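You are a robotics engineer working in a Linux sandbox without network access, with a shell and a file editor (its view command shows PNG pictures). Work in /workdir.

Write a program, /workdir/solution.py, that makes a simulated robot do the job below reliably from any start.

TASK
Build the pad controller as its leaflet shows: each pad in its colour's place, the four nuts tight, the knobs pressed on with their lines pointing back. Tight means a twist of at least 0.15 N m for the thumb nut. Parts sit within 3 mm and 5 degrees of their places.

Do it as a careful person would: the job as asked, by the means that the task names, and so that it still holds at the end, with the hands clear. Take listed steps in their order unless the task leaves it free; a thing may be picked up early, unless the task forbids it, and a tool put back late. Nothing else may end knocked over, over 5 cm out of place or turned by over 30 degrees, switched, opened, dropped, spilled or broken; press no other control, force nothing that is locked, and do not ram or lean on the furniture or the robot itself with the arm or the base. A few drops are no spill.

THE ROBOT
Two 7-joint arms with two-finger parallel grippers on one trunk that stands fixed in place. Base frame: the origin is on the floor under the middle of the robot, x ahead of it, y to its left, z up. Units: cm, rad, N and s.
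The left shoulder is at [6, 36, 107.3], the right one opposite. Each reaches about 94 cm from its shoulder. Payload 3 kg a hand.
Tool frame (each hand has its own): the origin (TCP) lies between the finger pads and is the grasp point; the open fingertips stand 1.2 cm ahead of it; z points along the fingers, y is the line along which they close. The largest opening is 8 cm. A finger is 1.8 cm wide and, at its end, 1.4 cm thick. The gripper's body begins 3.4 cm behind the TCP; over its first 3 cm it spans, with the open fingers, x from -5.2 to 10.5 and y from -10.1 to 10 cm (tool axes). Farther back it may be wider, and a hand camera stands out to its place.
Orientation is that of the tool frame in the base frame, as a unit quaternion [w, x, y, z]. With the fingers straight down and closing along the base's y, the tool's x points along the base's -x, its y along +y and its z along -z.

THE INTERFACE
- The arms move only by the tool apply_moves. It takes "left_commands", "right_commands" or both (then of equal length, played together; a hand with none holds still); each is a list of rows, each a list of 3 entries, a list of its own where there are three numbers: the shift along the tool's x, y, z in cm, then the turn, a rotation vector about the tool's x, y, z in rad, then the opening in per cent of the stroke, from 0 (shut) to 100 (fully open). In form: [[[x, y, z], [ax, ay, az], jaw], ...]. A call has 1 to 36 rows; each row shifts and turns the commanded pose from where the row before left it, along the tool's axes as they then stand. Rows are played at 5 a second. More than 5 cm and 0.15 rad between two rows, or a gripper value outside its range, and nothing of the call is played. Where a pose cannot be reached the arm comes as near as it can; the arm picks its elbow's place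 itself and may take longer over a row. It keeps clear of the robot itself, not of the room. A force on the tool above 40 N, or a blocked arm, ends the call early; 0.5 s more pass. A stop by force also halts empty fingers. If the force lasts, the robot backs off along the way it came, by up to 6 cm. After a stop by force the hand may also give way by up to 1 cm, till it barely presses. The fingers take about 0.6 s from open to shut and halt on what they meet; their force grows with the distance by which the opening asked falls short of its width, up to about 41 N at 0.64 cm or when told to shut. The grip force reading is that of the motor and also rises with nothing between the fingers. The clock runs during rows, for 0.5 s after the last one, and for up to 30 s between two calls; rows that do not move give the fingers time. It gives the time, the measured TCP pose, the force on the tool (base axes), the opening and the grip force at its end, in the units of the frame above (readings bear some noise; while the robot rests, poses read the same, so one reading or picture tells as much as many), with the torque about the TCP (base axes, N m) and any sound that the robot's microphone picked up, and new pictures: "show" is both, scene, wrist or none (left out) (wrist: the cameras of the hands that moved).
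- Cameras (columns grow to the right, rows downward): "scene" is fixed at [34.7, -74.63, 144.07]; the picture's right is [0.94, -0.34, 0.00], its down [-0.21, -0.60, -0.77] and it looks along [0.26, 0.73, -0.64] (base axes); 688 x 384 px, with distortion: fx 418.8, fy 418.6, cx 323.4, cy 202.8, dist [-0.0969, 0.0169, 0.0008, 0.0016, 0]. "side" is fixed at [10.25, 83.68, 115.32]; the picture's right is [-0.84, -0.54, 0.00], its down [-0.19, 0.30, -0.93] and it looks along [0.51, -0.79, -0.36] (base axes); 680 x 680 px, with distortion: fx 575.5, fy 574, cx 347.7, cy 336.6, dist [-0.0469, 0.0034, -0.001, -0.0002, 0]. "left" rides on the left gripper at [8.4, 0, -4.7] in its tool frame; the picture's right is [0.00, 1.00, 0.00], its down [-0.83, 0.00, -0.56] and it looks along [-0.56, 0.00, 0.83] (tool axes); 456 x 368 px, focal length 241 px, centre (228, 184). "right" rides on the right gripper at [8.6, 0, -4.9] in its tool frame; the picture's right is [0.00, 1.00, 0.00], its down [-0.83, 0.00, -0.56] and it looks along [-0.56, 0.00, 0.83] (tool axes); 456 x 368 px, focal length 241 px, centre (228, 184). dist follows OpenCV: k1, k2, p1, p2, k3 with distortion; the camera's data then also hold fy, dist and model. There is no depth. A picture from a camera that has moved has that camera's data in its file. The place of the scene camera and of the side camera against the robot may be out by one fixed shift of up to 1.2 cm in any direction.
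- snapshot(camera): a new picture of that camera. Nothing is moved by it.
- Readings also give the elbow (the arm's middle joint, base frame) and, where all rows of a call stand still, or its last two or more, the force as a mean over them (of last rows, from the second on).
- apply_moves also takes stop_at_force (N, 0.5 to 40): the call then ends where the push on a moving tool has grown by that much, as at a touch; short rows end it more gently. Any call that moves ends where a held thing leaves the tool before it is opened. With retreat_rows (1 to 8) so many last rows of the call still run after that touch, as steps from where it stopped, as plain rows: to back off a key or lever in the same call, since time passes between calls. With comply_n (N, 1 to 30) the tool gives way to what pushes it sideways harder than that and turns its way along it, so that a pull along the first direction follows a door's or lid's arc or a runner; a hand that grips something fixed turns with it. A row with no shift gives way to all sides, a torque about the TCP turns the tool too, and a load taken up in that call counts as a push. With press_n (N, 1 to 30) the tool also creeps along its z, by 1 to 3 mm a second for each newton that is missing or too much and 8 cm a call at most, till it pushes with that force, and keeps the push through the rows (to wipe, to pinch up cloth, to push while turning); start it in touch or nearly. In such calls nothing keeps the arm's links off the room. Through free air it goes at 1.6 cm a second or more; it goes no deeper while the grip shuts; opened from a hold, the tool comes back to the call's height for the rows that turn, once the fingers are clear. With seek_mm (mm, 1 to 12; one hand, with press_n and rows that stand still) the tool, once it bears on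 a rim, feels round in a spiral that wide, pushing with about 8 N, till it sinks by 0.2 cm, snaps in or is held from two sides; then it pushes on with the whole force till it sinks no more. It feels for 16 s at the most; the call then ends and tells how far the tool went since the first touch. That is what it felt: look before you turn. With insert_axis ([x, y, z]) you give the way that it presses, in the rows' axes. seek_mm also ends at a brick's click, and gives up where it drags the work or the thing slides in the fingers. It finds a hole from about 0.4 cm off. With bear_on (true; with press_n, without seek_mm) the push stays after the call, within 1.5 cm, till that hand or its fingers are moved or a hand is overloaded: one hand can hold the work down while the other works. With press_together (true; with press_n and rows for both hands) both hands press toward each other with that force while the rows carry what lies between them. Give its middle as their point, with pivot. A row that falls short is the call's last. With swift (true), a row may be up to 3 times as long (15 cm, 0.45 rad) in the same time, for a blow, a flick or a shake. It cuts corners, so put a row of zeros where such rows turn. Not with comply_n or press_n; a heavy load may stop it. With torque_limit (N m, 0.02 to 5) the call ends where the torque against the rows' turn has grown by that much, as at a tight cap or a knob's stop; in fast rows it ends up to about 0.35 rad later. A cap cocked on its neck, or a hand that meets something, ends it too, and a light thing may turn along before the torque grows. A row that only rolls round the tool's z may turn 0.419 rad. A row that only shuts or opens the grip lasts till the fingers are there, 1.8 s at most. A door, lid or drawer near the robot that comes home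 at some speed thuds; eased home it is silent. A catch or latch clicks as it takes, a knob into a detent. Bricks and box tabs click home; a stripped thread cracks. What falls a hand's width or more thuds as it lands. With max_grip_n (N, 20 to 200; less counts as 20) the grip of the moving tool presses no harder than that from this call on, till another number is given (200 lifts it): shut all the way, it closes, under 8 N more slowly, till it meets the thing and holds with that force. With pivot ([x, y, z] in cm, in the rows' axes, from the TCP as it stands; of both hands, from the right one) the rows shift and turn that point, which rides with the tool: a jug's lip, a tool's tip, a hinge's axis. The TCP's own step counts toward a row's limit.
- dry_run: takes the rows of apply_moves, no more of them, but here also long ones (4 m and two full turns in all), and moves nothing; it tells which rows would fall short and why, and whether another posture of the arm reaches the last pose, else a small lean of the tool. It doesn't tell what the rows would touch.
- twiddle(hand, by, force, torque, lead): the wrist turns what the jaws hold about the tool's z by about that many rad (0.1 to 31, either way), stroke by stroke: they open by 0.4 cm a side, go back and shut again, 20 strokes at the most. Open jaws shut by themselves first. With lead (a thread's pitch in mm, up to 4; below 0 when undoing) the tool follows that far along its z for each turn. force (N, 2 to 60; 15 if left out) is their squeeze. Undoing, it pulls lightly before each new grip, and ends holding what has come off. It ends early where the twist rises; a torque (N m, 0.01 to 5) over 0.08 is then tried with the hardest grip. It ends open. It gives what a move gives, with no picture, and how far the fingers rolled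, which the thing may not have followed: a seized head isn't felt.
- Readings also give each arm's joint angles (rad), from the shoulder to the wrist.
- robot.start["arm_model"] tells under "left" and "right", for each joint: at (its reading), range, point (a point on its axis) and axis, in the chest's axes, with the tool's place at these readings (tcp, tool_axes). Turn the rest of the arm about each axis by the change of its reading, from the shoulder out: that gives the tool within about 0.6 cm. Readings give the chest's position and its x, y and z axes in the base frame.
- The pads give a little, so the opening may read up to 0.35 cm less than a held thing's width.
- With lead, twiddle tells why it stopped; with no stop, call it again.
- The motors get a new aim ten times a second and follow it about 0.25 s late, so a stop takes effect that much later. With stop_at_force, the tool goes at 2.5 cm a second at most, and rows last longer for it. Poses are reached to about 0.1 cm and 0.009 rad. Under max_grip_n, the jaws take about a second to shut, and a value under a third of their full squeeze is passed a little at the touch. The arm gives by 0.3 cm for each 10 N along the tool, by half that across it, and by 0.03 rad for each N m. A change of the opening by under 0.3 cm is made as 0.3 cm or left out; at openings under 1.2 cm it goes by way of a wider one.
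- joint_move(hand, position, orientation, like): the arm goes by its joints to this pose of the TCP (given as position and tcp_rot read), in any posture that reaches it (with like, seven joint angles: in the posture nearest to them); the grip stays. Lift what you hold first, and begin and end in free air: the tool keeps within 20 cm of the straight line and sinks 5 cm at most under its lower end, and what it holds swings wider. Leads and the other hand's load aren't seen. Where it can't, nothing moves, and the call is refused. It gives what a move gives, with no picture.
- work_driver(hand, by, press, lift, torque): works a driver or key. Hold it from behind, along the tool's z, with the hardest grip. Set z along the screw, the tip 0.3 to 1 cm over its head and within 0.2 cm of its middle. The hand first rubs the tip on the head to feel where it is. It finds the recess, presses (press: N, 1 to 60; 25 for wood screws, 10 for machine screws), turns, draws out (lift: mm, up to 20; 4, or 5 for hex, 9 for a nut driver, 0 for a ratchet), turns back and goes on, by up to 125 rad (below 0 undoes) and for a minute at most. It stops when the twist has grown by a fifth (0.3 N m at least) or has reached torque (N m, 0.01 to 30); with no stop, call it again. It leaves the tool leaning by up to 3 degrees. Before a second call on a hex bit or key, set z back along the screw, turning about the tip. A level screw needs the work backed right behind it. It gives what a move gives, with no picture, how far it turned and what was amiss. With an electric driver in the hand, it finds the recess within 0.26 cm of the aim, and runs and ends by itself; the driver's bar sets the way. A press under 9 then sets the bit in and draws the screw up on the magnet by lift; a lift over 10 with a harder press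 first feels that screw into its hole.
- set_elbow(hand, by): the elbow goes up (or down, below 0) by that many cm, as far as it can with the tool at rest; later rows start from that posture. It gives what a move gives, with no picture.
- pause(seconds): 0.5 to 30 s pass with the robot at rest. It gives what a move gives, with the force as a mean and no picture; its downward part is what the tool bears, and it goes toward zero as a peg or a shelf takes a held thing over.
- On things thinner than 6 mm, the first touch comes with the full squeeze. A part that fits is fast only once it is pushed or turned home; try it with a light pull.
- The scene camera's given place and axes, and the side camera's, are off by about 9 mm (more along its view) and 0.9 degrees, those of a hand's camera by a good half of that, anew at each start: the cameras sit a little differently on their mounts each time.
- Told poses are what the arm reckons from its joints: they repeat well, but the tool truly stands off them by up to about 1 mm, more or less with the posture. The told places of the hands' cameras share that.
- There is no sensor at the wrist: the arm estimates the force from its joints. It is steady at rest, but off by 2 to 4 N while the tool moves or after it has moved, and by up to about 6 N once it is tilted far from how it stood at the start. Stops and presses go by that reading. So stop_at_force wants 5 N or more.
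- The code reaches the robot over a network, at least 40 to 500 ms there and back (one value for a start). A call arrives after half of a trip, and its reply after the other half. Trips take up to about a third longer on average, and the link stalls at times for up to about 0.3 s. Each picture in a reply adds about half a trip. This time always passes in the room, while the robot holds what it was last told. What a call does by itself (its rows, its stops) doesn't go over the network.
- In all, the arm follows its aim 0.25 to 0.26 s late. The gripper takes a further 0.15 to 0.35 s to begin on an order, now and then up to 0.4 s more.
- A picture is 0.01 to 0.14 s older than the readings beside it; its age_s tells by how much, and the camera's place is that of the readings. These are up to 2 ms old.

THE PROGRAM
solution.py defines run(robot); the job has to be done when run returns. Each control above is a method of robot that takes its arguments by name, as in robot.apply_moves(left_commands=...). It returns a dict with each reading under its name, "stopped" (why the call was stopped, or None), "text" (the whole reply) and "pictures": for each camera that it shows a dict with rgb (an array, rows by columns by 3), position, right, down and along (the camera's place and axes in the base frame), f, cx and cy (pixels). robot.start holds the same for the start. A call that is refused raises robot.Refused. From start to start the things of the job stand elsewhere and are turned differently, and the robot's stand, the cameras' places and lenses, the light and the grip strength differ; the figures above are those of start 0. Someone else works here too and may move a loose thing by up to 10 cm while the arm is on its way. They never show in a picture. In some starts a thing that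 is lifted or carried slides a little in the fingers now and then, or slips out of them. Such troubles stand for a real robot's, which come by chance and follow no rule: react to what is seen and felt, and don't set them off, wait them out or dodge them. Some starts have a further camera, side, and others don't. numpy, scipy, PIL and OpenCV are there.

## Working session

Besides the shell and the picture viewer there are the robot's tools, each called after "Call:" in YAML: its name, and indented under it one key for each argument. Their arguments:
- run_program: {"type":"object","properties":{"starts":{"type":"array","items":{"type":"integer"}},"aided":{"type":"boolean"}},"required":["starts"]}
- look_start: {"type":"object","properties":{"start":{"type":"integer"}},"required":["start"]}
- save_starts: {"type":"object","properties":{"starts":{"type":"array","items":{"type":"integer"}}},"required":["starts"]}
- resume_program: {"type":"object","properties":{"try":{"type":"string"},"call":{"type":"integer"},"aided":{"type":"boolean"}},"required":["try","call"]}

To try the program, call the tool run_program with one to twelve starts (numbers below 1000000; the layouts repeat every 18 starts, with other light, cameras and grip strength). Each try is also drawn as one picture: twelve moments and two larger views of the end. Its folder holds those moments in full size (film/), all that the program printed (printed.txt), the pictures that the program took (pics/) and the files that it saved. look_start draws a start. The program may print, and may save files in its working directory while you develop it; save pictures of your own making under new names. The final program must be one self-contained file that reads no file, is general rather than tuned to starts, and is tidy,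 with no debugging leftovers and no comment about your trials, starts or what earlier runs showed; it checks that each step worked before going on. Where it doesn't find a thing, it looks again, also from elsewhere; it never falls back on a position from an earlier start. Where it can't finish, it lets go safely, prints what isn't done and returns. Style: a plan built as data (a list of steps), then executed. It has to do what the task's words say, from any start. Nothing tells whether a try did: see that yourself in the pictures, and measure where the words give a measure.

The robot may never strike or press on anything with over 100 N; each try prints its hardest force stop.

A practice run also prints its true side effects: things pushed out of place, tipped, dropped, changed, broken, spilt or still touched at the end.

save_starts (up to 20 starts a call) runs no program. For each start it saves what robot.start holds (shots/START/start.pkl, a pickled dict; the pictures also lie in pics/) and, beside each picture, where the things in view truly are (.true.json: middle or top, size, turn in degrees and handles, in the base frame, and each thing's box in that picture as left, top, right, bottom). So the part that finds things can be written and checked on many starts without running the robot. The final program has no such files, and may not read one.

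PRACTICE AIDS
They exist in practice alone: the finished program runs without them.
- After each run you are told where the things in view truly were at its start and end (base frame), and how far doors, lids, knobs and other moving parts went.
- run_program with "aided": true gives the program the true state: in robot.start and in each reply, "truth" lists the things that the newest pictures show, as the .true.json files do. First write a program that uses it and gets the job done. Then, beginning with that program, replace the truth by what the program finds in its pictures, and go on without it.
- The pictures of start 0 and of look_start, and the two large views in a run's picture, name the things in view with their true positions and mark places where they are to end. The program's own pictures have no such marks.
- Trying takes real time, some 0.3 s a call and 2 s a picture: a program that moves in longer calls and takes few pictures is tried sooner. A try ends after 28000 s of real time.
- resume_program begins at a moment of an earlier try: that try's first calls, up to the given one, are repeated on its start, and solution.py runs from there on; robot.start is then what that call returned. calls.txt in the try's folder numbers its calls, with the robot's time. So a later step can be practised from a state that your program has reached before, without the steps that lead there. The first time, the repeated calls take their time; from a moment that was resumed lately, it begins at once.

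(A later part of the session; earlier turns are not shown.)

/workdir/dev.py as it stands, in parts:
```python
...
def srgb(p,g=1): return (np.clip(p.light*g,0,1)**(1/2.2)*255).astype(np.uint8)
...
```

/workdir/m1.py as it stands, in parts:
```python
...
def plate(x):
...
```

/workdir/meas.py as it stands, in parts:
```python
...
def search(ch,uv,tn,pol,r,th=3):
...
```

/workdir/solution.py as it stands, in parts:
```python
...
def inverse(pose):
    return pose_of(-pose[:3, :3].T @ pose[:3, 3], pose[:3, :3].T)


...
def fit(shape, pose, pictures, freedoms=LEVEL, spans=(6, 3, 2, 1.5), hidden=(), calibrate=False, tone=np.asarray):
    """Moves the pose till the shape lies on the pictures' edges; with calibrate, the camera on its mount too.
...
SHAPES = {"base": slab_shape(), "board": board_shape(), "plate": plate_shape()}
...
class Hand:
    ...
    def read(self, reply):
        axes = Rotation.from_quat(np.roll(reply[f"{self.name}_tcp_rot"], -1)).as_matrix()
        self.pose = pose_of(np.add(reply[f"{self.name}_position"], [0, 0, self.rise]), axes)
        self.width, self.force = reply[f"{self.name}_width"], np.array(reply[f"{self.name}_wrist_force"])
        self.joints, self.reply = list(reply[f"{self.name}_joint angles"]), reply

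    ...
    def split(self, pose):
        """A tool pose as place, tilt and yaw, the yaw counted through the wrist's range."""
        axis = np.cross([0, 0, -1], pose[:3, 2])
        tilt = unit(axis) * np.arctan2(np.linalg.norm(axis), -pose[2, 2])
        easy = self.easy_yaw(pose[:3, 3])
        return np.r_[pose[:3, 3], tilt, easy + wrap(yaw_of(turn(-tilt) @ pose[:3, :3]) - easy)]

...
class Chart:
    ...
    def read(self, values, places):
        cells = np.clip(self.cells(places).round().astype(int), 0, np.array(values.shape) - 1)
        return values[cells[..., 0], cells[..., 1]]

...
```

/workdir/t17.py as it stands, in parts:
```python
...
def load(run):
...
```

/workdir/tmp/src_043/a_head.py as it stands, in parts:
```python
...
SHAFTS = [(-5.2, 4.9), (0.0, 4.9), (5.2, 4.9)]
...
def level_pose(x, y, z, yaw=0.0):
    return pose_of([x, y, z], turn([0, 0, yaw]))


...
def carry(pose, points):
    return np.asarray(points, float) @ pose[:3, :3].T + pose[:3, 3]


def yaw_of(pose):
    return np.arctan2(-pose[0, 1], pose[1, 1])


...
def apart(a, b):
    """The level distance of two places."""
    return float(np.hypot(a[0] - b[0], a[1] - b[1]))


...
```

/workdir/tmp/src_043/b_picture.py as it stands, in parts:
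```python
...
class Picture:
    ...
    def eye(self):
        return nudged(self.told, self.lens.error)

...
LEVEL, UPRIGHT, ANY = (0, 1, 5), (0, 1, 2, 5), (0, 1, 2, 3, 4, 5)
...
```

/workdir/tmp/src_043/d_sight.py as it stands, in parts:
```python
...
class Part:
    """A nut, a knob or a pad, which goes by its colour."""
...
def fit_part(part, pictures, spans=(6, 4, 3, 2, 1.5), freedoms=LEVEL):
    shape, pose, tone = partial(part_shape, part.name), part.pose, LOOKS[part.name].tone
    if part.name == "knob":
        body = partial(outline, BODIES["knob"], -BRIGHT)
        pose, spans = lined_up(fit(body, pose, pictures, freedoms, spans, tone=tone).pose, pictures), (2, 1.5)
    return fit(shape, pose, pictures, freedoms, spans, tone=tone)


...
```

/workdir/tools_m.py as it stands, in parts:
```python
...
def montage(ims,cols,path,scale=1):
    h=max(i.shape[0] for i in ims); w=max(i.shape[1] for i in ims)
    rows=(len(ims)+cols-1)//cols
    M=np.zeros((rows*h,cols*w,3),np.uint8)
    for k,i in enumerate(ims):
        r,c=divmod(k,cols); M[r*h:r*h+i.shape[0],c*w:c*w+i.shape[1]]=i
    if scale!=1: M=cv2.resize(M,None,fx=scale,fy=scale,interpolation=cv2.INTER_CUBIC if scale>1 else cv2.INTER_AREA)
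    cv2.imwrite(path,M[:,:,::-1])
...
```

Call:
run_program:
  starts: [112,113,114,115,116,117,118,119,120,121,122,123]

```text
start 112: the program ran to its end; ended at 2001 s after 1013 calls; force stops 0; side effects: none; picture: runs/043_start112/film.png
truly, at the start (base frame, cm): pad circuit board middle [72.5, 28.0, 77.3], turned 0.0 degrees; face plate middle [74.1, -27.2, 76.1], turned -176.0 degrees; yellow drum pad middle [65.9, 4.9, 74.7], turned 49.0 degrees; purple drum pad middle [54.9, 18.1, 74.7], turned -68.0 degrees; purple drum pad middle [56.7, -2.8, 74.7], turned -75.0 degrees; blue drum pad middle [55.2, 26.4, 74.7], turned -81.0 degrees; red drum pad middle [57.3, -33.7, 74.7], turned -77.0 degrees; yellow drum pad middle [56.9, -20.2, 74.7], turned -92.0 degrees; red drum pad middle [64.6, -3.3, 74.7], turned -65.0 degrees; blue drum pad middle [64.0, 13.6, 74.7], turned 66.0 degrees; thumb nut middle [64.6, -13.2, 74.7], turned -15.0 degrees; thumb nut middle [54.9, -24.8, 74.7], turned -82.0 degrees; thumb nut middle [66.8, -45.5, 74.7], turned 34.0 degrees; thumb nut middle [76.5, -41.5, 74.7], turned -62.0 degrees; black knob middle [56.4, 33.1, 74.9], turned 116.0 degrees; black knob middle [81.9, 43.8, 74.9], turned 26.0 degrees
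truly, at the end (base frame, cm): pad circuit board middle [69.6, 3.1, 76.9], turned -90.0 degrees; face plate middle [69.5, 3.1, 76.6], turned -90.0 degrees; yellow drum pad middle [69.5, 9.7, 76.5], turned 0.0 degrees; purple drum pad middle [69.6, 0.9, 76.5], turned 0.0 degrees; purple drum pad middle [69.6, 5.3, 76.5], turned -180.0 degrees; blue drum pad middle [65.2, -3.5, 76.5], turned -180.0 degrees; red drum pad middle [65.2, 0.9, 76.5], turned -90.0 degrees; yellow drum pad middle [65.2, 5.3, 76.5], turned 0.0 degrees; red drum pad middle [65.1, 9.7, 76.5], turned -90.0 degrees; blue drum pad middle [69.6, -3.5, 76.5], turned 90.0 degrees; thumb nut middle [74.5, 14.2, 77.5], turned -43.0 degrees; thumb nut middle [64.6, -8.1, 77.5], turned 14.0 degrees; thumb nut middle [64.5, 14.1, 77.5], turned 159.0 degrees; thumb nut middle [74.6, -8.0, 77.5], turned -140.0 degrees; black knob middle [74.4, 8.3, 77.7], turned -89.0 degrees; black knob middle [74.5, 3.1, 77.7], turned -89.0 degrees
The controller is built.

start 113: the program ran to its end; ended at 1794 s after 980 calls; force stops 0; side effects: none; picture: runs/043_start113/film.png
truly, at the start (base frame, cm): pad circuit board middle [73.8, 32.6, 77.3], turned -5.0 degrees; face plate middle [75.1, -19.1, 76.1], turned -178.0 degrees; yellow drum pad middle [58.5, 12.8, 74.7], turned -177.0 degrees; purple drum pad middle [62.3, 3.8, 74.7], turned 12.0 degrees; purple drum pad middle [57.4, -15.2, 74.7], turned 20.0 degrees; blue drum pad middle [65.7, 15.1, 74.7], turned -106.0 degrees; red drum pad middle [54.4, 1.7, 74.7], turned -179.0 degrees; yellow drum pad middle [55.1, 35.0, 74.7], turned -65.0 degrees; red drum pad middle [62.9, -3.3, 74.7], turned -110.0 degrees; blue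 drum pad middle [53.2, 16.2, 74.7], turned 87.0 degrees; thumb nut middle [63.8, -30.3, 74.7], turned -93.0 degrees; thumb nut middle [55.6, -28.8, 74.7], turned 70.0 degrees; thumb nut middle [73.2, -32.5, 74.7], turned -137.0 degrees; thumb nut middle [86.7, -31.0, 74.7], turned 46.0 degrees; black knob middle [57.8, 46.4, 74.9], turned -15.0 degrees; black knob middle [74.7, 46.7, 74.9], turned 94.0 degrees
truly, at the end (base frame, cm): pad circuit board middle [67.9, 7.8, 76.9], turned -90.0 degrees; face plate middle [67.9, 7.8, 76.6], turned -90.0 degrees; yellow drum pad middle [68.0, 14.4, 76.5], turned -180.0 degrees; purple drum pad middle [68.0, 10.0, 76.5], turned 0.0 degrees; purple drum pad middle [68.0, 5.6, 76.5], turned 90.0 degrees; blue drum pad middle [63.6, 1.2, 76.5], turned -180.0 degrees; red drum pad middle [63.6, 14.4, 76.5], turned -90.0 degrees; yellow drum pad middle [63.6, 10.0, 76.5], turned -89.0 degrees; red drum pad middle [63.6, 5.6, 76.5], turned -180.0 degrees; blue drum pad middle [68.0, 1.2, 76.5], turned 0.0 degrees; thumb nut middle [72.9, 18.9, 77.5], turned -66.0 degrees; thumb nut middle [62.9, -3.3, 77.5], turned 46.0 degrees; thumb nut middle [72.9, -3.3, 77.5], turned 123.0 degrees; thumb nut middle [62.9, 18.9, 77.5], turned 41.0 degrees; black knob middle [72.8, 7.8, 77.7], turned -91.0 degrees; black knob middle [72.8, 13.0, 77.7], turned -90.0 degrees
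The controller is built.

start 114: the program ran to its end; ended at 1950 s after 978 calls; force stops 0; side effects: none; picture: runs/043_start114/film.png
truly, at the start (base frame, cm): pad circuit board middle [76.1, 26.0, 77.3], turned -2.0 degrees; face plate middle [74.6, -21.0, 76.1], turned -176.0 degrees; yellow drum pad middle [64.2, -3.6, 74.7], turned -86.0 degrees; purple drum pad middle [58.7, 34.9, 74.7], turned -85.0 degrees; purple drum pad middle [62.3, -35.6, 74.7], turned -102.0 degrees; blue drum pad middle [59.0, 8.7, 74.7], turned 0.0 degrees; red drum pad middle [55.5, 22.3, 74.7], turned -180.0 degrees; yellow drum pad middle [53.3, 8.3, 74.7], turned -63.0 degrees; red drum pad middle [54.0, -19.0, 74.7], turned 72.0 degrees; blue drum pad middle [67.0, 6.2, 74.7], turned 10.0 degrees; thumb nut middle [55.9, -0.6, 74.7], turned -3.0 degrees; thumb nut middle [57.0, -12.4, 74.7], turned -78.0 degrees; thumb nut middle [70.6, -34.7, 74.7], turned 46.0 degrees; thumb nut middle [82.7, -34.6, 74.7], turned 71.0 degrees; black knob middle [55.0, 28.0, 74.9], turned 63.0 degrees; black knob middle [64.5, 38.5, 74.9], turned -132.0 degrees
truly, at the end (base frame, cm): pad circuit board middle [69.5, 3.2, 76.9], turned -90.0 degrees; face plate middle [69.4, 3.2, 76.6], turned -91.0 degrees; yellow drum pad middle [65.1, 5.4, 76.5], turned -90.0 degrees; purple drum pad middle [69.5, 5.4, 76.5], turned 180.0 degrees; purple drum pad middle [69.5, 1.0, 76.5], turned -1.0 degrees; blue drum pad middle [69.4, -3.4, 76.5], turned 0.0 degrees; red drum pad middle [65.2, 9.8, 76.5], turned 180.0 degrees; yellow drum pad middle [69.5, 9.8, 76.5], turned -90.0 degrees; red drum pad middle [65.1, 1.1, 76.5], turned 89.0 degrees; blue drum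 pad middle [65.0, -3.3, 76.5], turned 0.0 degrees; thumb nut middle [74.5, 14.3, 77.5], turned -103.0 degrees; thumb nut middle [64.4, -7.9, 77.5], turned 149.0 degrees; thumb nut middle [74.4, -7.9, 77.5], turned -21.0 degrees; thumb nut middle [64.5, 14.3, 77.5], turned 60.0 degrees; black knob middle [74.4, 8.4, 77.7], turned -90.0 degrees; black knob middle [74.4, 3.2, 77.7], turned -91.0 degrees
bring the base within reach: the blue pad isn't as it was seen
The controller is built.

start 115: the program ran to its end; ended at 2875 s after 1247 calls; force stops 0; side effects: none; picture: runs/043_start115/film.png
truly, at the start (base frame, cm): pad circuit board middle [74.7, 27.6, 77.3], turned -1.0 degrees; face plate middle [75.9, -23.6, 76.1], turned 178.0 degrees; yellow drum pad middle [53.2, -12.4, 74.7], turned 95.0 degrees; purple drum pad middle [53.7, 21.5, 74.7], turned 86.0 degrees; purple drum pad middle [65.7, -7.8, 74.7], turned -87.0 degrees; blue drum pad middle [66.4, 5.8, 74.7], turned 83.0 degrees; red drum pad middle [58.6, 3.9, 74.7], turned -53.0 degrees; yellow drum pad middle [56.3, 32.8, 74.7], turned 137.0 degrees; red drum pad middle [55.7, 12.7, 74.7], turned 155.0 degrees; blue drum pad middle [62.7, 16.0, 74.7], turned -68.0 degrees; thumb nut middle [57.0, -29.1, 74.7], turned 59.0 degrees; thumb nut middle [57.9, -17.4, 74.7], turned -75.0 degrees; thumb nut middle [77.8, -41.5, 74.7], turned -115.0 degrees; thumb nut middle [68.6, -35.7, 74.7], turned -148.0 degrees; black knob middle [64.8, 39.9, 74.9], turned -33.0 degrees; black knob middle [82.1, 41.2, 74.9], turned -155.0 degrees
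truly, at the end (base frame, cm): pad circuit board middle [69.7, 2.9, 76.9], turned -90.0 degrees; face plate middle [69.6, 2.9, 76.6], turned -90.0 degrees; yellow drum pad middle [65.3, 5.1, 76.5], turned 90.0 degrees; purple drum pad middle [69.6, 5.1, 76.5], turned 0.0 degrees; purple drum pad middle [69.6, 0.7, 76.5], turned 0.0 degrees; blue drum pad middle [65.2, -3.7, 76.5], turned 0.0 degrees; red drum pad middle [65.3, 0.7, 76.5], turned -90.0 degrees; yellow drum pad middle [69.7, 9.5, 76.5], turned 90.0 degrees; red drum pad middle [65.2, 9.5, 76.5], turned 90.0 degrees; blue drum pad middle [69.7, -3.7, 76.5], turned 0.0 degrees; thumb nut middle [64.7, 14.0, 77.5], turned 24.0 degrees; thumb nut middle [74.7, 14.0, 77.5], turned -56.0 degrees; thumb nut middle [74.6, -8.2, 77.5], turned -58.0 degrees; thumb nut middle [64.6, -8.2, 77.5], turned -103.0 degrees; black knob middle [74.6, 2.9, 77.7], turned -90.0 degrees; black knob middle [74.5, -2.3, 77.7], turned -90.0 degrees
bring the base within reach: the blue pad has slipped out of the fingers
bring the base within reach: the blue pad isn't as it was seen
lay the face plate over the pads: a red pad doesn't sit in its pocket
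tighten nut 4: the nut has slipped out of the fingers
tighten nut 3: the nut has slipped out of the fingers
The controller is built.

start 116: the program ran to its end; ended at 2330 s after 1026 calls; force stops 0; side effects: none; picture: runs/043_start116/film.png
truly, at the start (base frame, cm): pad circuit board middle [68.3, 17.0, 77.3], turned 0.0 degrees; face plate middle [67.2, -29.5, 76.1], turned -180.0 degrees; yellow drum pad middle [60.7, -14.5, 74.7], turned -69.0 degrees; purple drum pad middle [55.5, 2.2, 74.7], turned 4.0 degrees; purple drum pad middle [50.0, -19.2, 74.7], turned -80.0 degrees; blue drum pad middle [61.3, -0.3, 74.7], turned -68.0 degrees; red drum pad middle [60.5, -7.0, 74.7], turned 78.0 degrees; yellow drum pad middle [54.3, -6.7, 74.7], turned -91.0 degrees; red drum pad middle [48.6, -33.5, 74.7], turned -130.0 degrees; blue drum pad middle [52.0, 20.7, 74.7], turned -43.0 degrees; thumb nut middle [60.8, -51.8, 74.7], turned -133.0 degrees; thumb nut middle [52.1, -40.2, 74.7], turned -90.0 degrees; thumb nut middle [61.9, -43.4, 74.7], turned 138.0 degrees; thumb nut middle [77.9, -41.0, 74.7], turned -96.0 degrees; black knob middle [53.0, 28.2, 74.9], turned -65.0 degrees; black knob middle [80.9, 27.5, 74.9], turned 52.0 degrees
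truly, at the end (base frame, cm): pad circuit board middle [69.2, -7.0, 76.9], turned -90.0 degrees; face plate middle [69.2, -7.0, 76.6], turned -90.0 degrees; yellow drum pad middle [69.2, -0.4, 76.5], turned -90.0 degrees; purple drum pad middle [69.2, -4.8, 76.5], turned 0.0 degrees; purple drum pad middle [69.2, -9.2, 76.5], turned 0.0 degrees; blue drum pad middle [69.2, -13.6, 76.5], turned 0.0 degrees; red drum pad middle [64.8, -0.4, 76.5], turned 0.0 degrees; yellow drum pad middle [64.8, -4.8, 76.5], turned -90.0 degrees; red drum pad middle [64.8, -9.2, 76.5], turned -90.0 degrees; blue drum pad middle [64.8, -13.6, 76.5], turned 0.0 degrees; thumb nut middle [64.2, 4.1, 77.5], turned -160.0 degrees; thumb nut middle [64.2, -18.1, 77.5], turned -33.0 degrees; thumb nut middle [74.2, -18.1, 77.5], turned 62.0 degrees; thumb nut middle [74.2, 4.1, 77.5], turned -141.0 degrees; black knob middle [74.1, -12.2, 77.7], turned -90.0 degrees; black knob middle [74.1, -1.8, 77.7], turned -89.0 degrees
seat pad 1: the yellow pad isn't as it was seen
The controller is built.

start 117: the program ran to its end; ended at 2055 s after 963 calls; force stops 0; side effects: none; picture: runs/043_start117/film.png
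truly, at the start (base frame, cm): pad circuit board middle [67.6, 17.8, 77.3], turned 9.0 degrees; face plate middle [66.9, -36.0, 76.1], turned -179.0 degrees; yellow drum pad middle [56.0, -11.7, 74.7], turned -71.0 degrees; purple drum pad middle [59.5, -1.6, 74.7], turned -115.0 degrees; purple drum pad middle [58.1, -18.4, 74.7], turned -131.0 degrees; blue drum pad middle [51.6, -1.3, 74.7], turned -174.0 degrees; red drum pad middle [51.9, -19.5, 74.7], turned 74.0 degrees; yellow drum pad middle [49.1, 9.0, 74.7], turned 95.0 degrees; red drum pad middle [48.8, -12.2, 74.7], turned 149.0 degrees; blue drum pad middle [49.9, 19.4, 74.7], turned 167.0 degrees; thumb nut middle [49.4, -46.0, 74.7], turned -13.0 degrees; thumb nut middle [61.6, -12.3, 74.7], turned 127.0 degrees; thumb nut middle [56.7, -48.8, 74.7], turned 14.0 degrees; thumb nut middle [74.8, -51.4, 74.7], turned -13.0 degrees; black knob middle [57.9, 32.8, 74.9], turned -84.0 degrees; black knob middle [62.2, 33.3, 74.9], turned -148.0 degrees
truly, at the end (base frame, cm): pad circuit board middle [69.0, -6.9, 76.9], turned -89.0 degrees; face plate middle [69.0, -7.0, 76.6], turned -89.0 degrees; yellow drum pad middle [68.9, -0.3, 76.5], turned -89.0 degrees; purple drum pad middle [69.0, -4.7, 76.5], turned 91.0 degrees; purple drum pad middle [69.0, -9.1, 76.5], turned 1.0 degrees; blue drum pad middle [69.1, -13.5, 76.5], turned -179.0 degrees; red drum pad middle [64.6, -9.2, 76.5], turned 91.0 degrees; yellow drum pad middle [64.6, -4.8, 76.5], turned 90.0 degrees; red drum pad middle [64.6, -0.4, 76.5], turned -179.0 degrees; blue drum pad middle [64.7, -13.5, 76.5], turned 180.0 degrees; thumb nut middle [64.1, -18.1, 77.5], turned -31.0 degrees; thumb nut middle [73.9, 4.2, 77.5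], turned 94.0 degrees; thumb nut middle [63.9, 4.1, 77.5], turned -30.0 degrees; thumb nut middle [74.1, -18.0, 77.5], turned 43.0 degrees; black knob middle [74.0, -12.1, 77.7], turned -90.0 degrees; black knob middle [73.9, -6.9, 77.7], turned -90.0 degrees
The controller is built.

start 118: the program ran to its end; ended at 2184 s after 982 calls; force stops 0; side effects: none; picture: runs/043_start118/film.png
truly, at the start (base frame, cm): pad circuit board middle [64.5, 27.1, 77.3], turned -2.0 degrees; face plate middle [66.6, -24.1, 76.1], turned 174.0 degrees; yellow drum pad middle [53.4, 7.6, 74.7], turned 119.0 degrees; purple drum pad middle [47.7, 17.5, 74.7], turned 151.0 degrees; purple drum pad middle [47.2, -10.4, 74.7], turned -94.0 degrees; blue drum pad middle [54.9, 1.8, 74.7], turned -94.0 degrees; red drum pad middle [45.7, -3.2, 74.7], turned 92.0 degrees; yellow drum pad middle [44.8, -19.0, 74.7], turned -122.0 degrees; red drum pad middle [56.1, -45.7, 74.7], turned -28.0 degrees; blue drum pad middle [46.6, 32.5, 74.7], turned -144.0 degrees; thumb nut middle [49.7, -47.5, 74.7], turned 13.0 degrees; thumb nut middle [46.4, -33.8, 74.7], turned 121.0 degrees; thumb nut middle [84.6, -26.4, 74.7], turned -3.0 degrees; thumb nut middle [77.1, -45.8, 74.7], turned -66.0 degrees; black knob middle [47.3, 41.5, 74.9], turned -148.0 degrees; black knob middle [65.8, 41.6, 74.9], turned -83.0 degrees
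truly, at the end (base frame, cm): pad circuit board middle [65.6, 3.2, 76.9], turned -90.0 degrees; face plate middle [65.6, 3.2, 76.6], turned -90.0 degrees; yellow drum pad middle [65.5, 9.8, 76.5], turned 90.0 degrees; purple drum pad middle [65.6, 5.4, 76.5], turned 90.0 degrees; purple drum pad middle [65.6, 1.0, 76.5], turned -90.0 degrees; blue drum pad middle [61.2, -3.4, 76.5], turned -90.0 degrees; red drum pad middle [61.2, 9.8, 76.5], turned 90.0 degrees; yellow drum pad middle [61.2, 5.4, 76.5], turned -90.0 degrees; red drum pad middle [61.2, 1.0, 76.5], turned 0.0 degrees; blue drum pad middle [65.6, -3.4, 76.5], turned -90.0 degrees; thumb nut middle [60.6, -7.9, 77.5], turned -82.0 degrees; thumb nut middle [70.5, 14.3, 77.5], turned 95.0 degrees; thumb nut middle [60.5, 14.3, 77.5], turned -78.0 degrees; thumb nut middle [70.6, -7.9, 77.5], turned -18.0 degrees; black knob middle [70.5, -2.0, 77.7], turned -90.0 degrees; black knob middle [70.4, 8.4, 77.7], turned -90.0 degrees
bring the base within reach: the blue pad isn't as it was seen
The controller is built.

start 119: the program ran to its end; ended at 2544 s after 1237 calls; force stops 0; side effects: none; picture: runs/043_start119/film.png
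truly, at the start (base frame, cm): pad circuit board middle [68.9, 17.3, 77.3], turned 3.0 degrees; face plate middle [67.6, -32.6, 76.1], turned -179.0 degrees; yellow drum pad middle [53.2, -46.6, 74.7], turned 117.0 degrees; purple drum pad middle [51.0, 5.2, 74.7], turned 108.0 degrees; purple drum pad middle [50.7, -21.5, 74.7], turned 175.0 degrees; blue drum pad middle [60.6, 3.0, 74.7], turned 133.0 degrees; red drum pad middle [57.6, -15.4, 74.7], turned -61.0 degrees; yellow drum pad middle [53.7, -2.5, 74.7], turned 10.0 degrees; red drum pad middle [59.5, -4.6, 74.7], turned 100.0 degrees; blue drum pad middle [51.7, 32.7, 74.7], turned -101.0 degrees; thumb nut middle [62.7, -20.0, 74.7], turned 64.0 degrees; thumb nut middle [65.6, -46.7, 74.7], turned -175.0 degrees; thumb nut middle [50.8, -34.1, 74.7], turned 122.0 degrees; thumb nut middle [87.9, -37.3, 74.7], turned 84.0 degrees; black knob middle [52.6, 26.5, 74.9], turned -45.0 degrees; black knob middle [61.7, 31.8, 74.9], turned -166.0 degrees
truly, at the end (base frame, cm): pad circuit board middle [68.1, -7.0, 76.9], turned -90.0 degrees; face plate middle [68.0, -7.0, 76.6], turned -91.0 degrees; yellow drum pad middle [63.7, -4.8, 76.5], turned 90.0 degrees; purple drum pad middle [68.1, -4.8, 76.5], turned 0.0 degrees; purple drum pad middle [68.0, -9.2, 76.5], turned -90.0 degrees; blue drum pad middle [68.0, -13.6, 76.5], turned -90.0 degrees; red drum pad middle [63.7, -0.3, 76.5], turned 0.0 degrees; yellow drum pad middle [68.1, -0.4, 76.5], turned 0.0 degrees; red drum pad middle [63.6, -9.2, 76.5], turned 90.0 degrees; blue drum pad middle [63.6, -13.6, 76.5], turned -91.0 degrees; thumb nut middle [73.1, 4.1, 77.5], turned 141.0 degrees; thumb nut middle [73.0, -18.1, 77.5], turned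 38.0 degrees; thumb nut middle [63.0, -18.0, 77.5], turned 6.0 degrees; thumb nut middle [63.1, 4.2, 77.5], turned 94.0 degrees; black knob middle [73.0, -7.0, 77.7], turned -90.0 degrees; black knob middle [72.9, -12.2, 77.7], turned -90.0 degrees
bring the base within reach: the nut has slipped out of the fingers
bring the base within reach: the fingers didn't close on the nut
bring the base within reach: the nut has slipped out of the fingers
bring the base within reach: the nut has slipped out of the fingers
bring the base within reach: the nut has slipped out of the fingers
bring the base within reach: the nut has slipped out of the fingers
bring the base within reach: the red pad has slipped out of the fingers
seat pad 4: the blue pad has slipped out of the fingers
The controller is built.

start 120: the program ran to its end; ended at 1851 s after 963 calls; force stops 0; side effects: none; picture: runs/043_start120/film.png
truly, at the start (base frame, cm): pad circuit board middle [70.4, 29.5, 77.3], turned -1.0 degrees; face plate middle [67.5, -22.0, 76.1], turned 180.0 degrees; yellow drum pad middle [52.4, 23.9, 74.7], turned 123.0 degrees; purple drum pad middle [50.8, 37.6, 74.7], turned 111.0 degrees; purple drum pad middle [48.9, -9.6, 74.7], turned 54.0 degrees; blue drum pad middle [60.2, 4.3, 74.7], turned -118.0 degrees; red drum pad middle [60.8, -2.4, 74.7], turned -82.0 degrees; yellow drum pad middle [51.4, 15.0, 74.7], turned 32.0 degrees; red drum pad middle [49.6, -24.3, 74.7], turned -163.0 degrees; blue drum pad middle [59.0, 12.0, 74.7], turned -87.0 degrees; thumb nut middle [55.8, -10.3, 74.7], turned -64.0 degrees; thumb nut middle [91.1, -18.9, 74.7], turned 163.0 degrees; thumb nut middle [70.4, -34.5, 74.7], turned 98.0 degrees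; thumb nut middle [78.3, -36.6, 74.7], turned 122.0 degrees; black knob middle [51.7, 29.2, 74.9], turned -83.0 degrees; black knob middle [61.6, 41.1, 74.9], turned -127.0 degrees
truly, at the end (base frame, cm): pad circuit board middle [68.8, 3.1, 76.9], turned -90.0 degrees; face plate middle [68.8, 3.1, 76.6], turned -90.0 degrees; yellow drum pad middle [64.3, 5.2, 76.5], turned 90.0 degrees; purple drum pad middle [68.8, 0.9, 76.5], turned 90.0 degrees; purple drum pad middle [68.8, 5.2, 76.5], turned 0.0 degrees; blue drum pad middle [68.8, -3.5, 76.5], turned -90.0 degrees; red drum pad middle [64.3, 9.6, 76.5], turned 0.0 degrees; yellow drum pad middle [68.7, 9.6, 76.5], turned 0.0 degrees; red drum pad middle [64.4, 0.8, 76.5], turned -180.0 degrees; blue drum pad middle [64.4, -3.6, 76.5], turned -89.0 degrees; thumb nut middle [73.6, 14.2, 77.5], turned -30.0 degrees; thumb nut middle [63.6, 14.1, 77.5], turned 31.0 degrees; thumb nut middle [63.8, -8.1, 77.5], turned 103.0 degrees; thumb nut middle [73.8, -8.0, 77.5], turned -1.0 degrees; black knob middle [73.6, 8.3, 77.7], turned -89.0 degrees; black knob middle [73.7, 3.1, 77.7], turned -89.0 degrees
The controller is built.

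start 121: the program ran to its end; ended at 2095 s after 1071 calls; force stops 0; side effects: none; picture: runs/043_start121/film.png
truly, at the start (base frame, cm): pad circuit board middle [58.1, 22.1, 77.3], turned -3.0 degrees; face plate middle [55.9, -27.9, 76.1], turned -179.0 degrees; yellow drum pad middle [41.5, 4.6, 74.7], turned 59.0 degrees; purple drum pad middle [39.8, 18.6, 74.7], turned 60.0 degrees; purple drum pad middle [38.1, -13.6, 74.7], turned 176.0 degrees; blue drum pad middle [51.1, 4.0, 74.7], turned -106.0 degrees; red drum pad middle [44.4, -10.7, 74.7], turned -112.0 degrees; yellow drum pad middle [51.2, -12.0, 74.7], turned -45.0 degrees; red drum pad middle [38.6, -20.5, 74.7], turned 54.0 degrees; blue drum pad middle [52.2, -3.2, 74.7], turned -69.0 degrees; thumb nut middle [56.1, -43.0, 74.7], turned 24.0 degrees; thumb nut middle [45.5, -49.1, 74.7], turned 104.0 degrees; thumb nut middle [58.2, -50.0, 74.7], turned -99.0 degrees; thumb nut middle [80.9, -19.5, 74.7], turned 167.0 degrees; black knob middle [41.6, 25.1, 74.9], turned 81.0 degrees; black knob middle [52.6, 35.9, 74.9], turned -128.0 degrees
truly, at the end (base frame, cm): pad circuit board middle [58.6, -2.0, 76.9], turned -90.0 degrees; face plate middle [58.6, -2.0, 76.6], turned -90.0 degrees; yellow drum pad middle [58.6, 4.6, 76.5], turned 0.0 degrees; purple drum pad middle [58.6, -4.2, 76.5], turned 90.0 degrees; purple drum pad middle [58.6, 0.2, 76.5], turned 90.0 degrees; blue drum pad middle [58.6, -8.6, 76.5], turned -90.0 degrees; red drum pad middle [54.2, 4.6, 76.5], turned -180.0 degrees; yellow drum pad middle [54.2, 0.2, 76.5], turned 0.0 degrees; red drum pad middle [54.2, -4.2, 76.5], turned 90.0 degrees; blue drum pad middle [54.2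, -8.6, 76.5], turned -90.0 degrees; thumb nut middle [53.6, -13.1, 77.5], turned -21.0 degrees; thumb nut middle [53.6, 9.1, 77.5], turned -138.0 degrees; thumb nut middle [63.6, -13.1, 77.5], turned 32.0 degrees; thumb nut middle [63.6, 9.1, 77.5], turned 11.0 degrees; black knob middle [63.5, 3.2, 77.7], turned -91.0 degrees; black knob middle [63.5, -7.2, 77.7], turned -90.0 degrees
tighten nut 3: the nut has slipped out of the fingers
The controller is built.

start 122: the program ran to its end; ended at 1998 s after 945 calls; force stops 0; side effects: none; picture: runs/043_start122/film.png
truly, at the start (base frame, cm): pad circuit board middle [62.5, 23.0, 77.3], turned 0.0 degrees; face plate middle [62.0, -27.0, 76.1], turned 176.0 degrees; yellow drum pad middle [47.0, 7.3, 74.7], turned 8.0 degrees; purple drum pad middle [45.1, 26.2, 74.7], turned -111.0 degrees; purple drum pad middle [51.5, -14.1, 74.7], turned 144.0 degrees; blue drum pad middle [47.3, -0.9, 74.7], turned 68.0 degrees; red drum pad middle [43.4, -12.6, 74.7], turned 140.0 degrees; yellow drum pad middle [56.9, -5.0, 74.7], turned -2.0 degrees; red drum pad middle [50.4, -7.6, 74.7], turned -16.0 degrees; blue drum pad middle [54.3, 6.4, 74.7], turned 48.0 degrees; thumb nut middle [54.4, -44.2, 74.7], turned 120.0 degrees; thumb nut middle [44.6, -29.3, 74.7], turned 168.0 degrees; thumb nut middle [60.7, -39.7, 74.7], turned -177.0 degrees; thumb nut middle [88.3, -21.6, 74.7], turned 134.0 degrees; black knob middle [51.7, 36.5, 74.9], turned 66.0 degrees; black knob middle [61.4, 36.2, 74.9], turned -134.0 degrees
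truly, at the end (base frame, cm): pad circuit board middle [66.0, -2.0, 76.9], turned -90.0 degrees; face plate middle [66.0, -2.0, 76.6], turned -89.0 degrees; yellow drum pad middle [65.9, 4.6, 76.5], turned 1.0 degrees; purple drum pad middle [66.0, -4.2, 76.5], turned -179.0 degrees; purple drum pad middle [66.0, 0.2, 76.5], turned 1.0 degrees; blue drum pad middle [66.1, -8.6, 76.5], turned 90.0 degrees; red drum pad middle [61.6, -4.3, 76.5], turned -180.0 degrees; yellow drum pad middle [61.6, 0.2, 76.5], turned 1.0 degrees; red drum pad middle [61.6, 4.5, 76.5], turned -89.0 degrees; blue drum pad middle [61.7, -8.6, 76.5], turned 90.0 degrees; thumb nut middle [71.0, -13.0, 77.5], turned -7.0 degrees; thumb nut middle [70.9, 9.2, 77.5], turned 131.0 degrees; thumb nut middle [61.0, -13.1, 77.5], turned -145.0 degrees; thumb nut middle [60.9, 9.1, 77.5], turned 34.0 degrees; black knob middle [70.9, -2.0, 77.7], turned -89.0 degrees; black knob middle [70.9, 3.2, 77.7], turned -90.0 degrees
The controller is built.

start 123: the program ran to its end; ended at 2087 s after 1044 calls; force stops 0; side effects: none; picture: runs/043_start123/film.png
truly, at the start (base frame, cm): pad circuit board middle [73.3, 12.6, 77.3], turned -2.0 degrees; face plate middle [74.6, -35.1, 76.1], turned -177.0 degrees; yellow drum pad middle [60.0, -47.9, 74.7], turned 99.0 degrees; purple drum pad middle [56.3, 13.3, 74.7], turned -55.0 degrees; purple drum pad middle [61.7, -16.9, 74.7], turned -87.0 degrees; blue drum pad middle [64.2, -2.5, 74.7], turned 157.0 degrees; red drum pad middle [64.3, -10.3, 74.7], turned -112.0 degrees; yellow drum pad middle [53.8, 1.3, 74.7], turned -57.0 degrees; red drum pad middle [55.8, -12.5, 74.7], turned -5.0 degrees;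 blue drum pad middle [58.0, -26.3, 74.7], turned -50.0 degrees; thumb nut middle [58.9, -42.4, 74.7], turned 161.0 degrees; thumb nut middle [68.5, -46.2, 74.7], turned 64.0 degrees; thumb nut middle [73.8, -49.5, 74.7], turned 53.0 degrees; thumb nut middle [86.4, -49.2, 74.7], turned 158.0 degrees; black knob middle [55.2, 23.8, 74.9], turned -52.0 degrees; black knob middle [68.2, 25.6, 74.9], turned -128.0 degrees
truly, at the end (base frame, cm): pad circuit board middle [65.0, -11.9, 76.9], turned -90.0 degrees; face plate middle [65.0, -12.0, 76.6], turned -90.0 degrees; yellow drum pad middle [60.6, -9.8, 76.5], turned 90.0 degrees; purple drum pad middle [65.0, -14.1, 76.5], turned -90.0 degrees; purple drum pad middle [65.0, -9.7, 76.5], turned -90.0 degrees; blue drum pad middle [60.6, -18.5, 76.5], turned -180.0 degrees; red drum pad middle [60.6, -5.3, 76.5], turned 0.0 degrees; yellow drum pad middle [65.0, -5.3, 76.5], turned -90.0 degrees; red drum pad middle [60.6, -14.2, 76.5], turned 0.0 degrees; blue drum pad middle [65.0, -18.5, 76.5], turned 0.0 degrees; thumb nut middle [70.0, -0.9, 77.5], turned 92.0 degrees; thumb nut middle [60.0, -23.1, 77.5], turned 60.0 degrees; thumb nut middle [70.0, -23.1, 77.5], turned 47.0 degrees; thumb nut middle [60.0, -0.9, 77.5], turned 169.0 degrees; black knob middle [69.9, -11.9, 77.7], turned -90.0 degrees; black knob middle [69.9, -6.7, 77.7], turned -90.0 degrees
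lay the board on the base: the board has slipped out of the fingers
The controller is built.
```

```bash
cd /workdir && md5sum solution.py tmp/final_043.py runs/043_start1{12,23}/solution.py && ls runs/043_start112 runs/043_start112/film && ls runs/043_start112/pics | tail -6 && tail -22 runs/043_start112/calls.txt | cut -c1-160 && cat t17.py t18.py
```

```text
e43b4f3a21bda577735ee9f6622b0f91  solution.py
e43b4f3a21bda577735ee9f6622b0f91  tmp/final_043.py
e43b4f3a21bda577735ee9f6622b0f91  runs/043_start112/solution.py
e43b4f3a21bda577735ee9f6622b0f91  runs/043_start123/solution.py
runs/043_start112:
calls.txt
film
film.png
pics
printed.txt
solution.py

runs/043_start112/film:
00_0s.png
01_58s.png
02_114s.png
03_186s.png
04_290s.png
05_446s.png
06_721s.png
07_889s.png
08_1098s.png
09_1359s.png
10_1676s.png
11_2001s.png
993_left.json
993_left.png
995_left.json
995_left.png
997_left.json
997_left.png
992 1967.6 s apply_moves
993 1968.7 s apply_moves
994 1969.7 s apply_moves
995 1970.8 s apply_moves
996 1971.8 s apply_moves
997 1972.8 s apply_moves
998 1973.7 s apply_moves
999 1974.7 s apply_moves
1000 1975.8 s apply_moves
1001 1976.8 s apply_moves
1002 1977.9 s apply_moves
1003 1978.9 s apply_moves
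1004 1979.9 s apply_moves
1005 1981.0 s apply_moves
1006 1981.8 s apply_moves
1007 1983.0 s apply_moves
1008 1984.5 s apply_moves
1009 1986.6 s apply_moves
1010 1987.4 s apply_moves
1011 1993.1 s apply_moves
1012 1994.0 s apply_moves
1013 2000.5 s apply_moves
from dev import *
from types import SimpleNamespace as NS
def load(run):
    fs=sorted(glob.glob(f'runs/{run}/pics/*_left.png')+glob.glob(f'runs/{run}/pics/*_right.png'),key=lambda f:int(os.path.basename(f).split('_')[0]))
    lens={h:Lens(np.zeros(6),np.ones(3)) for h in ('left','right')};P={}
    for f in fs:
        n,h=os.path.basename(f)[:-4].split('_');d=json.load(open(f[:-4]+'.json'));d['rgb']=np.array(Image.open(f).convert('RGB'))
        if int(n)>0: P[int(n)]=mkpic(d,lens[h]);P[int(n)].hand=h
    for h in lens:
        L=[p for p in P.values() if p.hand==h];lens[h].gains=white_balance(L[:4])
        name='board' if h=='left' else 'plate';C=L[4:8]
        pose=match_stencil(name,C[:1],76.18)[0];pose=fit(SHAPES[name],pose,C[:1],LEVEL,(10,8,6,4)).pose
        f=fit(SHAPES[name],pose,C,UPRIGHT,(16,12,10,8,6,4,3,2,1.5),calibrate=True);print(h,f.share,lens[h].error)
    return P
if __name__=='__main__':
    P=load('038_start104');out=[]
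    for n,y0 in ((882,0),(912,-0.26)):
        p=P[n];p.opening=1.87;print(ps(p.tool))
        pl=fit(SHAPES['plate'],level_pose(65.9,-2,76.7,np.radians(-89)),[p],UPRIGHT,(12,8,6,4,3,2));print('plate',ps(pl.pose),pl.share)
        for dx,dy,dyaw in product((0,),(-.1,-.05,0,.05,.1),(0,)):
            pose=level_pose(*(carry(p.tool,[dx,dy,1.78])),yaw_of(p.tool)-np.pi/2+y0+dyaw)
            hand=NS(load=Load('knob',inverse(p.tool)@pose,1.85));o=hand.load;Builder.check_in_hand(None,hand,p)
            T=p.tool@hand.load.pose;print(n,dy,hand.load is o,ps(T),np.degrees(yaw_of(T)).round(1))
        f=fit_part(Part('knob',T),[p],(4,3,2),UPRIGHT);print('free',ps(f.pose),np.degrees(yaw_of(f.pose)),f.share)
        out.append(crop(p,[(partial(part_shape,'knob'),f.pose)],carry(f.pose,[0,0,1]),55,6,1.5,softened))
    montage(out,2,'tmp/m1.png',1)
from t17 import *
P=load('038_start104');p=P[912];p.opening=1.87;rng=np.random.default_rng(0);R=[]
for k in range(60):
    d=rng.normal(0,[.12,.06,.15]);pose=level_pose(*(carry(p.tool,d+[0,0,1.78])),yaw_of(p.tool)-np.pi/2-0.26)
    hand=NS(load=Load('knob',inverse(p.tool)@pose,1.85));o=hand.load;Builder.check_in_hand(None,hand,p)
    T=p.tool@hand.load.pose;R.append((np.degrees(yaw_of(T)),*d,T[2,3],hand.load is o))
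R=np.array(R);R=R[R[:,0].argsort()];print(R[:6],R[-4:],R[:,5].mean(),sep='\n')
out=[]
for n in (937,939,956,958,960,962,965,971):
    p=P[n];T=level_pose(70.9,-2.0,76.85 if p.hand=='left' else 76.8,np.radians(-89));u=p.project(T[:3,3])
    if (u>0).all() and (u<[456,368]).all():
        f=fit_part(Part('knob',T),[p],(8,6,4,3,2),LEVEL);print(n,ps(f.pose),np.degrees(yaw_of(f.pose)),f.share)
        out.append(crop(p,[(partial(part_shape,'knob'),f.pose)],carry(f.pose,[0,0,1]),25,6,1.5,softened))
montage(out,4,'tmp/m1.png',1)
```

View /workdir/runs/043_start115/film.png

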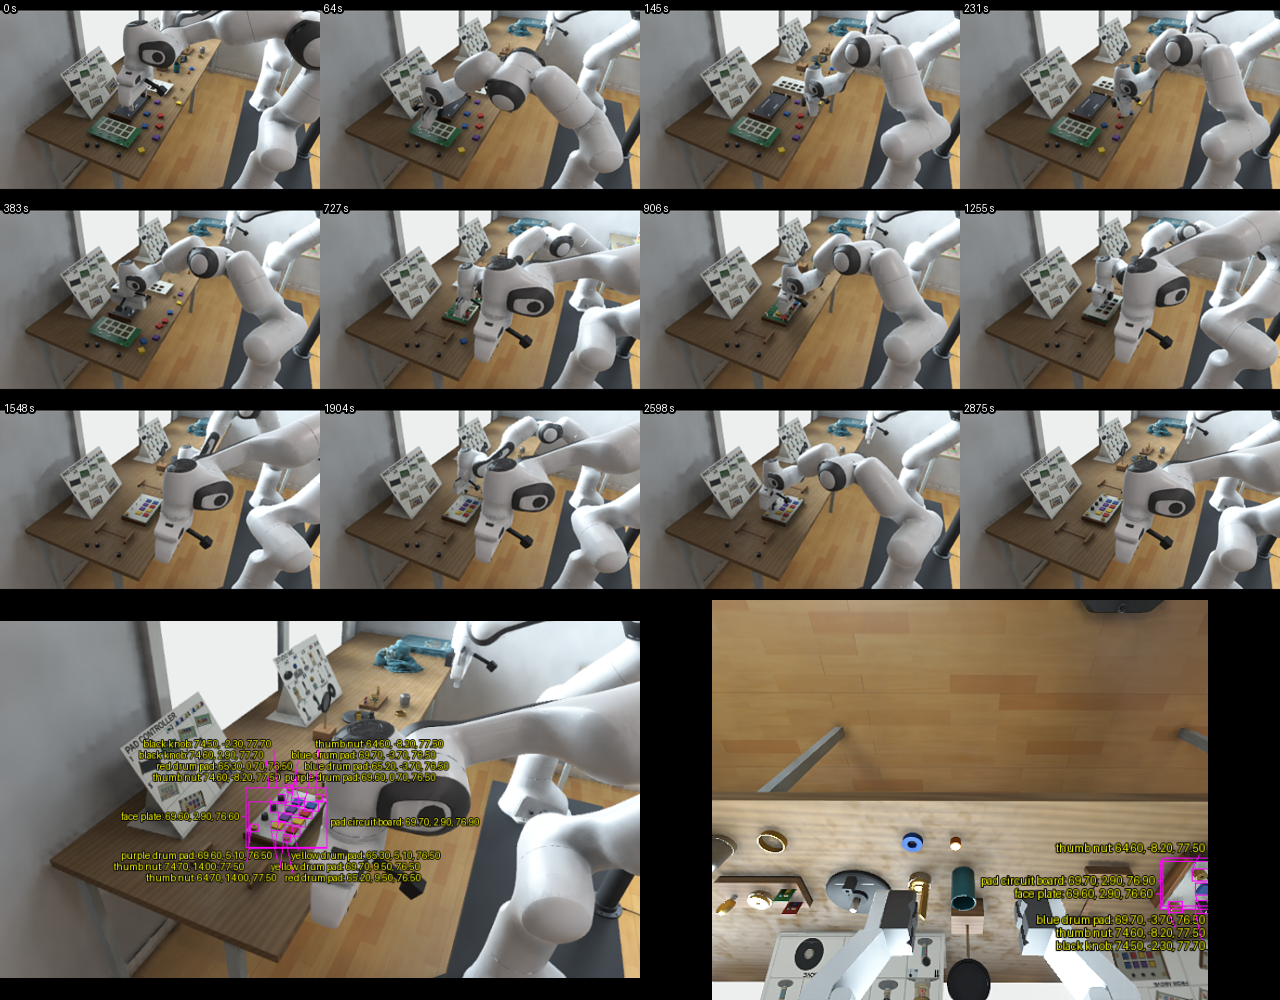

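```bash
cd /workdir && cat > t32.py <<'EOF'
from t17 import *
import io,contextlib
from multiprocessing import Pool
PL={112:(69.5,3.1,-90),113:(67.9,7.8,-90),114:(69.4,3.2,-91),115:(69.6,2.9,-90),116:(69.2,-7,-90),117:(69,-7,-89),118:(65.6,3.2,-90),119:(68,-7,-91),120:(68.8,3.1,-90),121:(58.6,-2,-90),122:(66,-2,-89),123:(65,-12,-90)}
def job(s):
    with contextlib.redirect_stdout(io.StringIO()): P=load(f'043_start{s}')
    x,y,a=PL[s];plate=level_pose(x,y,76.7,np.radians(a));txt=f'{s}:';ims=[]
    for sh in SHAFTS:
        seat=carry(plate,[*sh,0]);N=[n for n in sorted(P) if apart(P[n].tool[:3,3],seat)<.7 and 82<P[n].tool[2,3]<83.6][-2:]
        pics=[P[n] for n in N]
        for p in pics: p.opening=4.0
        f=fit_part(Part('knob',plate@level_pose(*sh,0.1)),pics,(8,6,4,3,2),UPRIGHT)
        yaw=np.mean([np.degrees(yaw_of(fit_part(Part('knob',f.pose),[p],(3,2)).pose)) for p in pics])
        txt+=f'  [pics {N} off {apart(f.pose[:3,3],seat):.2f} askew {yaw-a:+.1f} share {f.share:.2f}]'
    last=[P[n] for n in sorted(P)[-2:]]
    p=min(last,key=lambda p:p.eye[0,3])
    return txt,srgb(p,1.4)[::-1,::-1]
if __name__=='__main__':
    res=Pool(4).map(job,sorted(PL))
    for t,_ in res: print(t)
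    montage([im for _,im in res],4,'tmp/m1.png',0.9)
EOF
python t32.py; ls runs/043_start112/pics | sort -n | tail -3
```

```text
112:  [pics [926, 928] off 0.06 askew +0.5 share 0.96]  [pics [991, 993] off 0.05 askew +0.8 share 0.96]  [pics [1078, 1080] off 0.29 askew +1.0 share 0.99]
113:  [pics [927, 929] off 0.05 askew +0.0 share 0.98]  [pics [976, 978] off 0.07 askew -0.9 share 0.95]  [pics [1042, 1044] off 0.11 askew -0.3 share 0.98]
114:  [pics [907, 909] off 0.07 askew +1.2 share 0.98]  [pics [956, 958] off 0.08 askew -0.6 share 0.97]  [pics [1040, 1042] off 0.24 askew +0.6 share 0.95]
115:  [pics [1200, 1202] off 0.15 askew -0.6 share 0.97]  [pics [1251, 1253] off 0.15 askew -0.3 share 0.95]  [pics [1317, 1319] off 0.13 askew +0.1 share 0.96]
116:  [pics [951, 953] off 0.12 askew +0.9 share 0.97]  [pics [1023, 1025] off 0.14 askew +0.4 share 0.96]  [pics [1093, 1095] off 0.13 askew +0.6 share 0.95]
117:  [pics [899, 901] off 0.14 askew -0.2 share 0.97]  [pics [966, 968] off 0.11 askew -0.6 share 0.99]  [pics [1028, 1030] off 0.08 askew -0.9 share 0.99]
118:  [pics [913, 915] off 0.10 askew -0.8 share 0.95]  [pics [983, 985] off 0.09 askew -1.0 share 0.90]  [pics [1047, 1049] off 0.05 askew -0.7 share 0.94]
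119:  [pics [1170, 1172] off 0.05 askew +0.4 share 0.96]  [pics [1239, 1241] off 0.08 askew +1.1 share 0.97]  [pics [1305, 1307] off 0.09 askew +1.3 share 0.96]
120:  [pics [916, 918] off 0.11 askew +0.2 share 0.98]  [pics [961, 963] off 0.09 askew +0.3 share 0.92]  [pics [1026, 1028] off 0.20 askew +1.7 share 0.93]
121:  [pics [1023, 1025] off 0.18 askew -0.4 share 0.96]  [pics [1091, 1093] off 0.08 askew +0.2 share 0.95]  [pics [1135, 1137] off 0.10 askew -0.6 share 0.88]
122:  [pics [887, 889] off 0.09 askew -0.7 share 0.95]  [pics [935, 937] off 0.02 askew +0.3 share 0.89]  [pics [1010, 1012] off 0.18 askew -1.2 share 0.89]
123:  [pics [970, 972] off 0.09 askew +0.3 share 0.97]  [pics [1040, 1042] off 0.18 askew -0.3 share 0.95]  [pics [1109, 1111] off 0.16 askew +0.2 share 0.97]
1078_right.png
1080_right.json
1080_right.png
```

View /workdir/tmp/m1.png

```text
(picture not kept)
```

```bash
cd /workdir && cat > t33.py <<'EOF'
from t32 import *
def job(a):
    s,N=a
    with contextlib.redirect_stdout(io.StringIO()): P=load(f'043_start{s}')
    x,y,ang=PL[s];plate=level_pose(x,y,76.7,np.radians(ang));pics=[P[n] for n in N]
    for p in pics: p.opening=4.0
    pl=fit(SHAPES['plate'],plate,pics,UPRIGHT,(10,8,6,4,3,2))
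    f=fit_part(Part('knob',pl.pose@level_pose(*SHAFTS[2],0.1)),pics,(8,6,4,3,2),UPRIGHT)
    return s,round(pl.share,2),(carry(inverse(pl.pose),f.pose[:3,3])-[*SHAFTS[2],0]).round(2)
if __name__=='__main__':
    for r in Pool(3).map(job,[(112,(1078,1080)),(114,(1040,1042)),(120,(1026,1028))]): print(r)
EOF
python t33.py
python - <<'EOF'
import ast,re,collections
s=open('/workdir/solution.py').read();t=ast.parse(s)
words=collections.Counter(re.findall(r'[A-Za-z_]\w*',s))
names=set()
for n in ast.walk(t):
    if isinstance(n,(ast.FunctionDef,ast.ClassDef)): names.add(n.name)
    if isinstance(n,(ast.Import,ast.ImportFrom)): names|={a.asname or a.name for a in n.names}
    if isinstance(n,ast.Name) and isinstance(n.ctx,ast.Store): names.add(n.id)
print('used once only:',[n for n in names if words[n]==1])
print('suspect:',[l.strip()[:110] for l in s.split('\n') if re.search(r'\b(trial|debug|TODO|earlier run|truth|aided|start \d)',l,re.I)])
EOF
md5sum solution.py tmp/final_043.py; grep -c slipped runs/043_*/printed.txt | grep -v ":0"
```

```text
(112, np.float64(0.76), array([0.03, 0.04, 0.08]))
(114, np.float64(0.74), array([-0.  ,  0.07,  0.11]))
(120, np.float64(0.77), array([ 0.01, -0.  ,  0.09]))
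used once only: ['run']
suspect: []
e43b4f3a21bda577735ee9f6622b0f91  solution.py
e43b4f3a21bda577735ee9f6622b0f91  tmp/final_043.py
runs/043_start115/printed.txt:3
runs/043_start119/printed.txt:7
runs/043_start121/printed.txt:1
runs/043_start123/printed.txt:1
```

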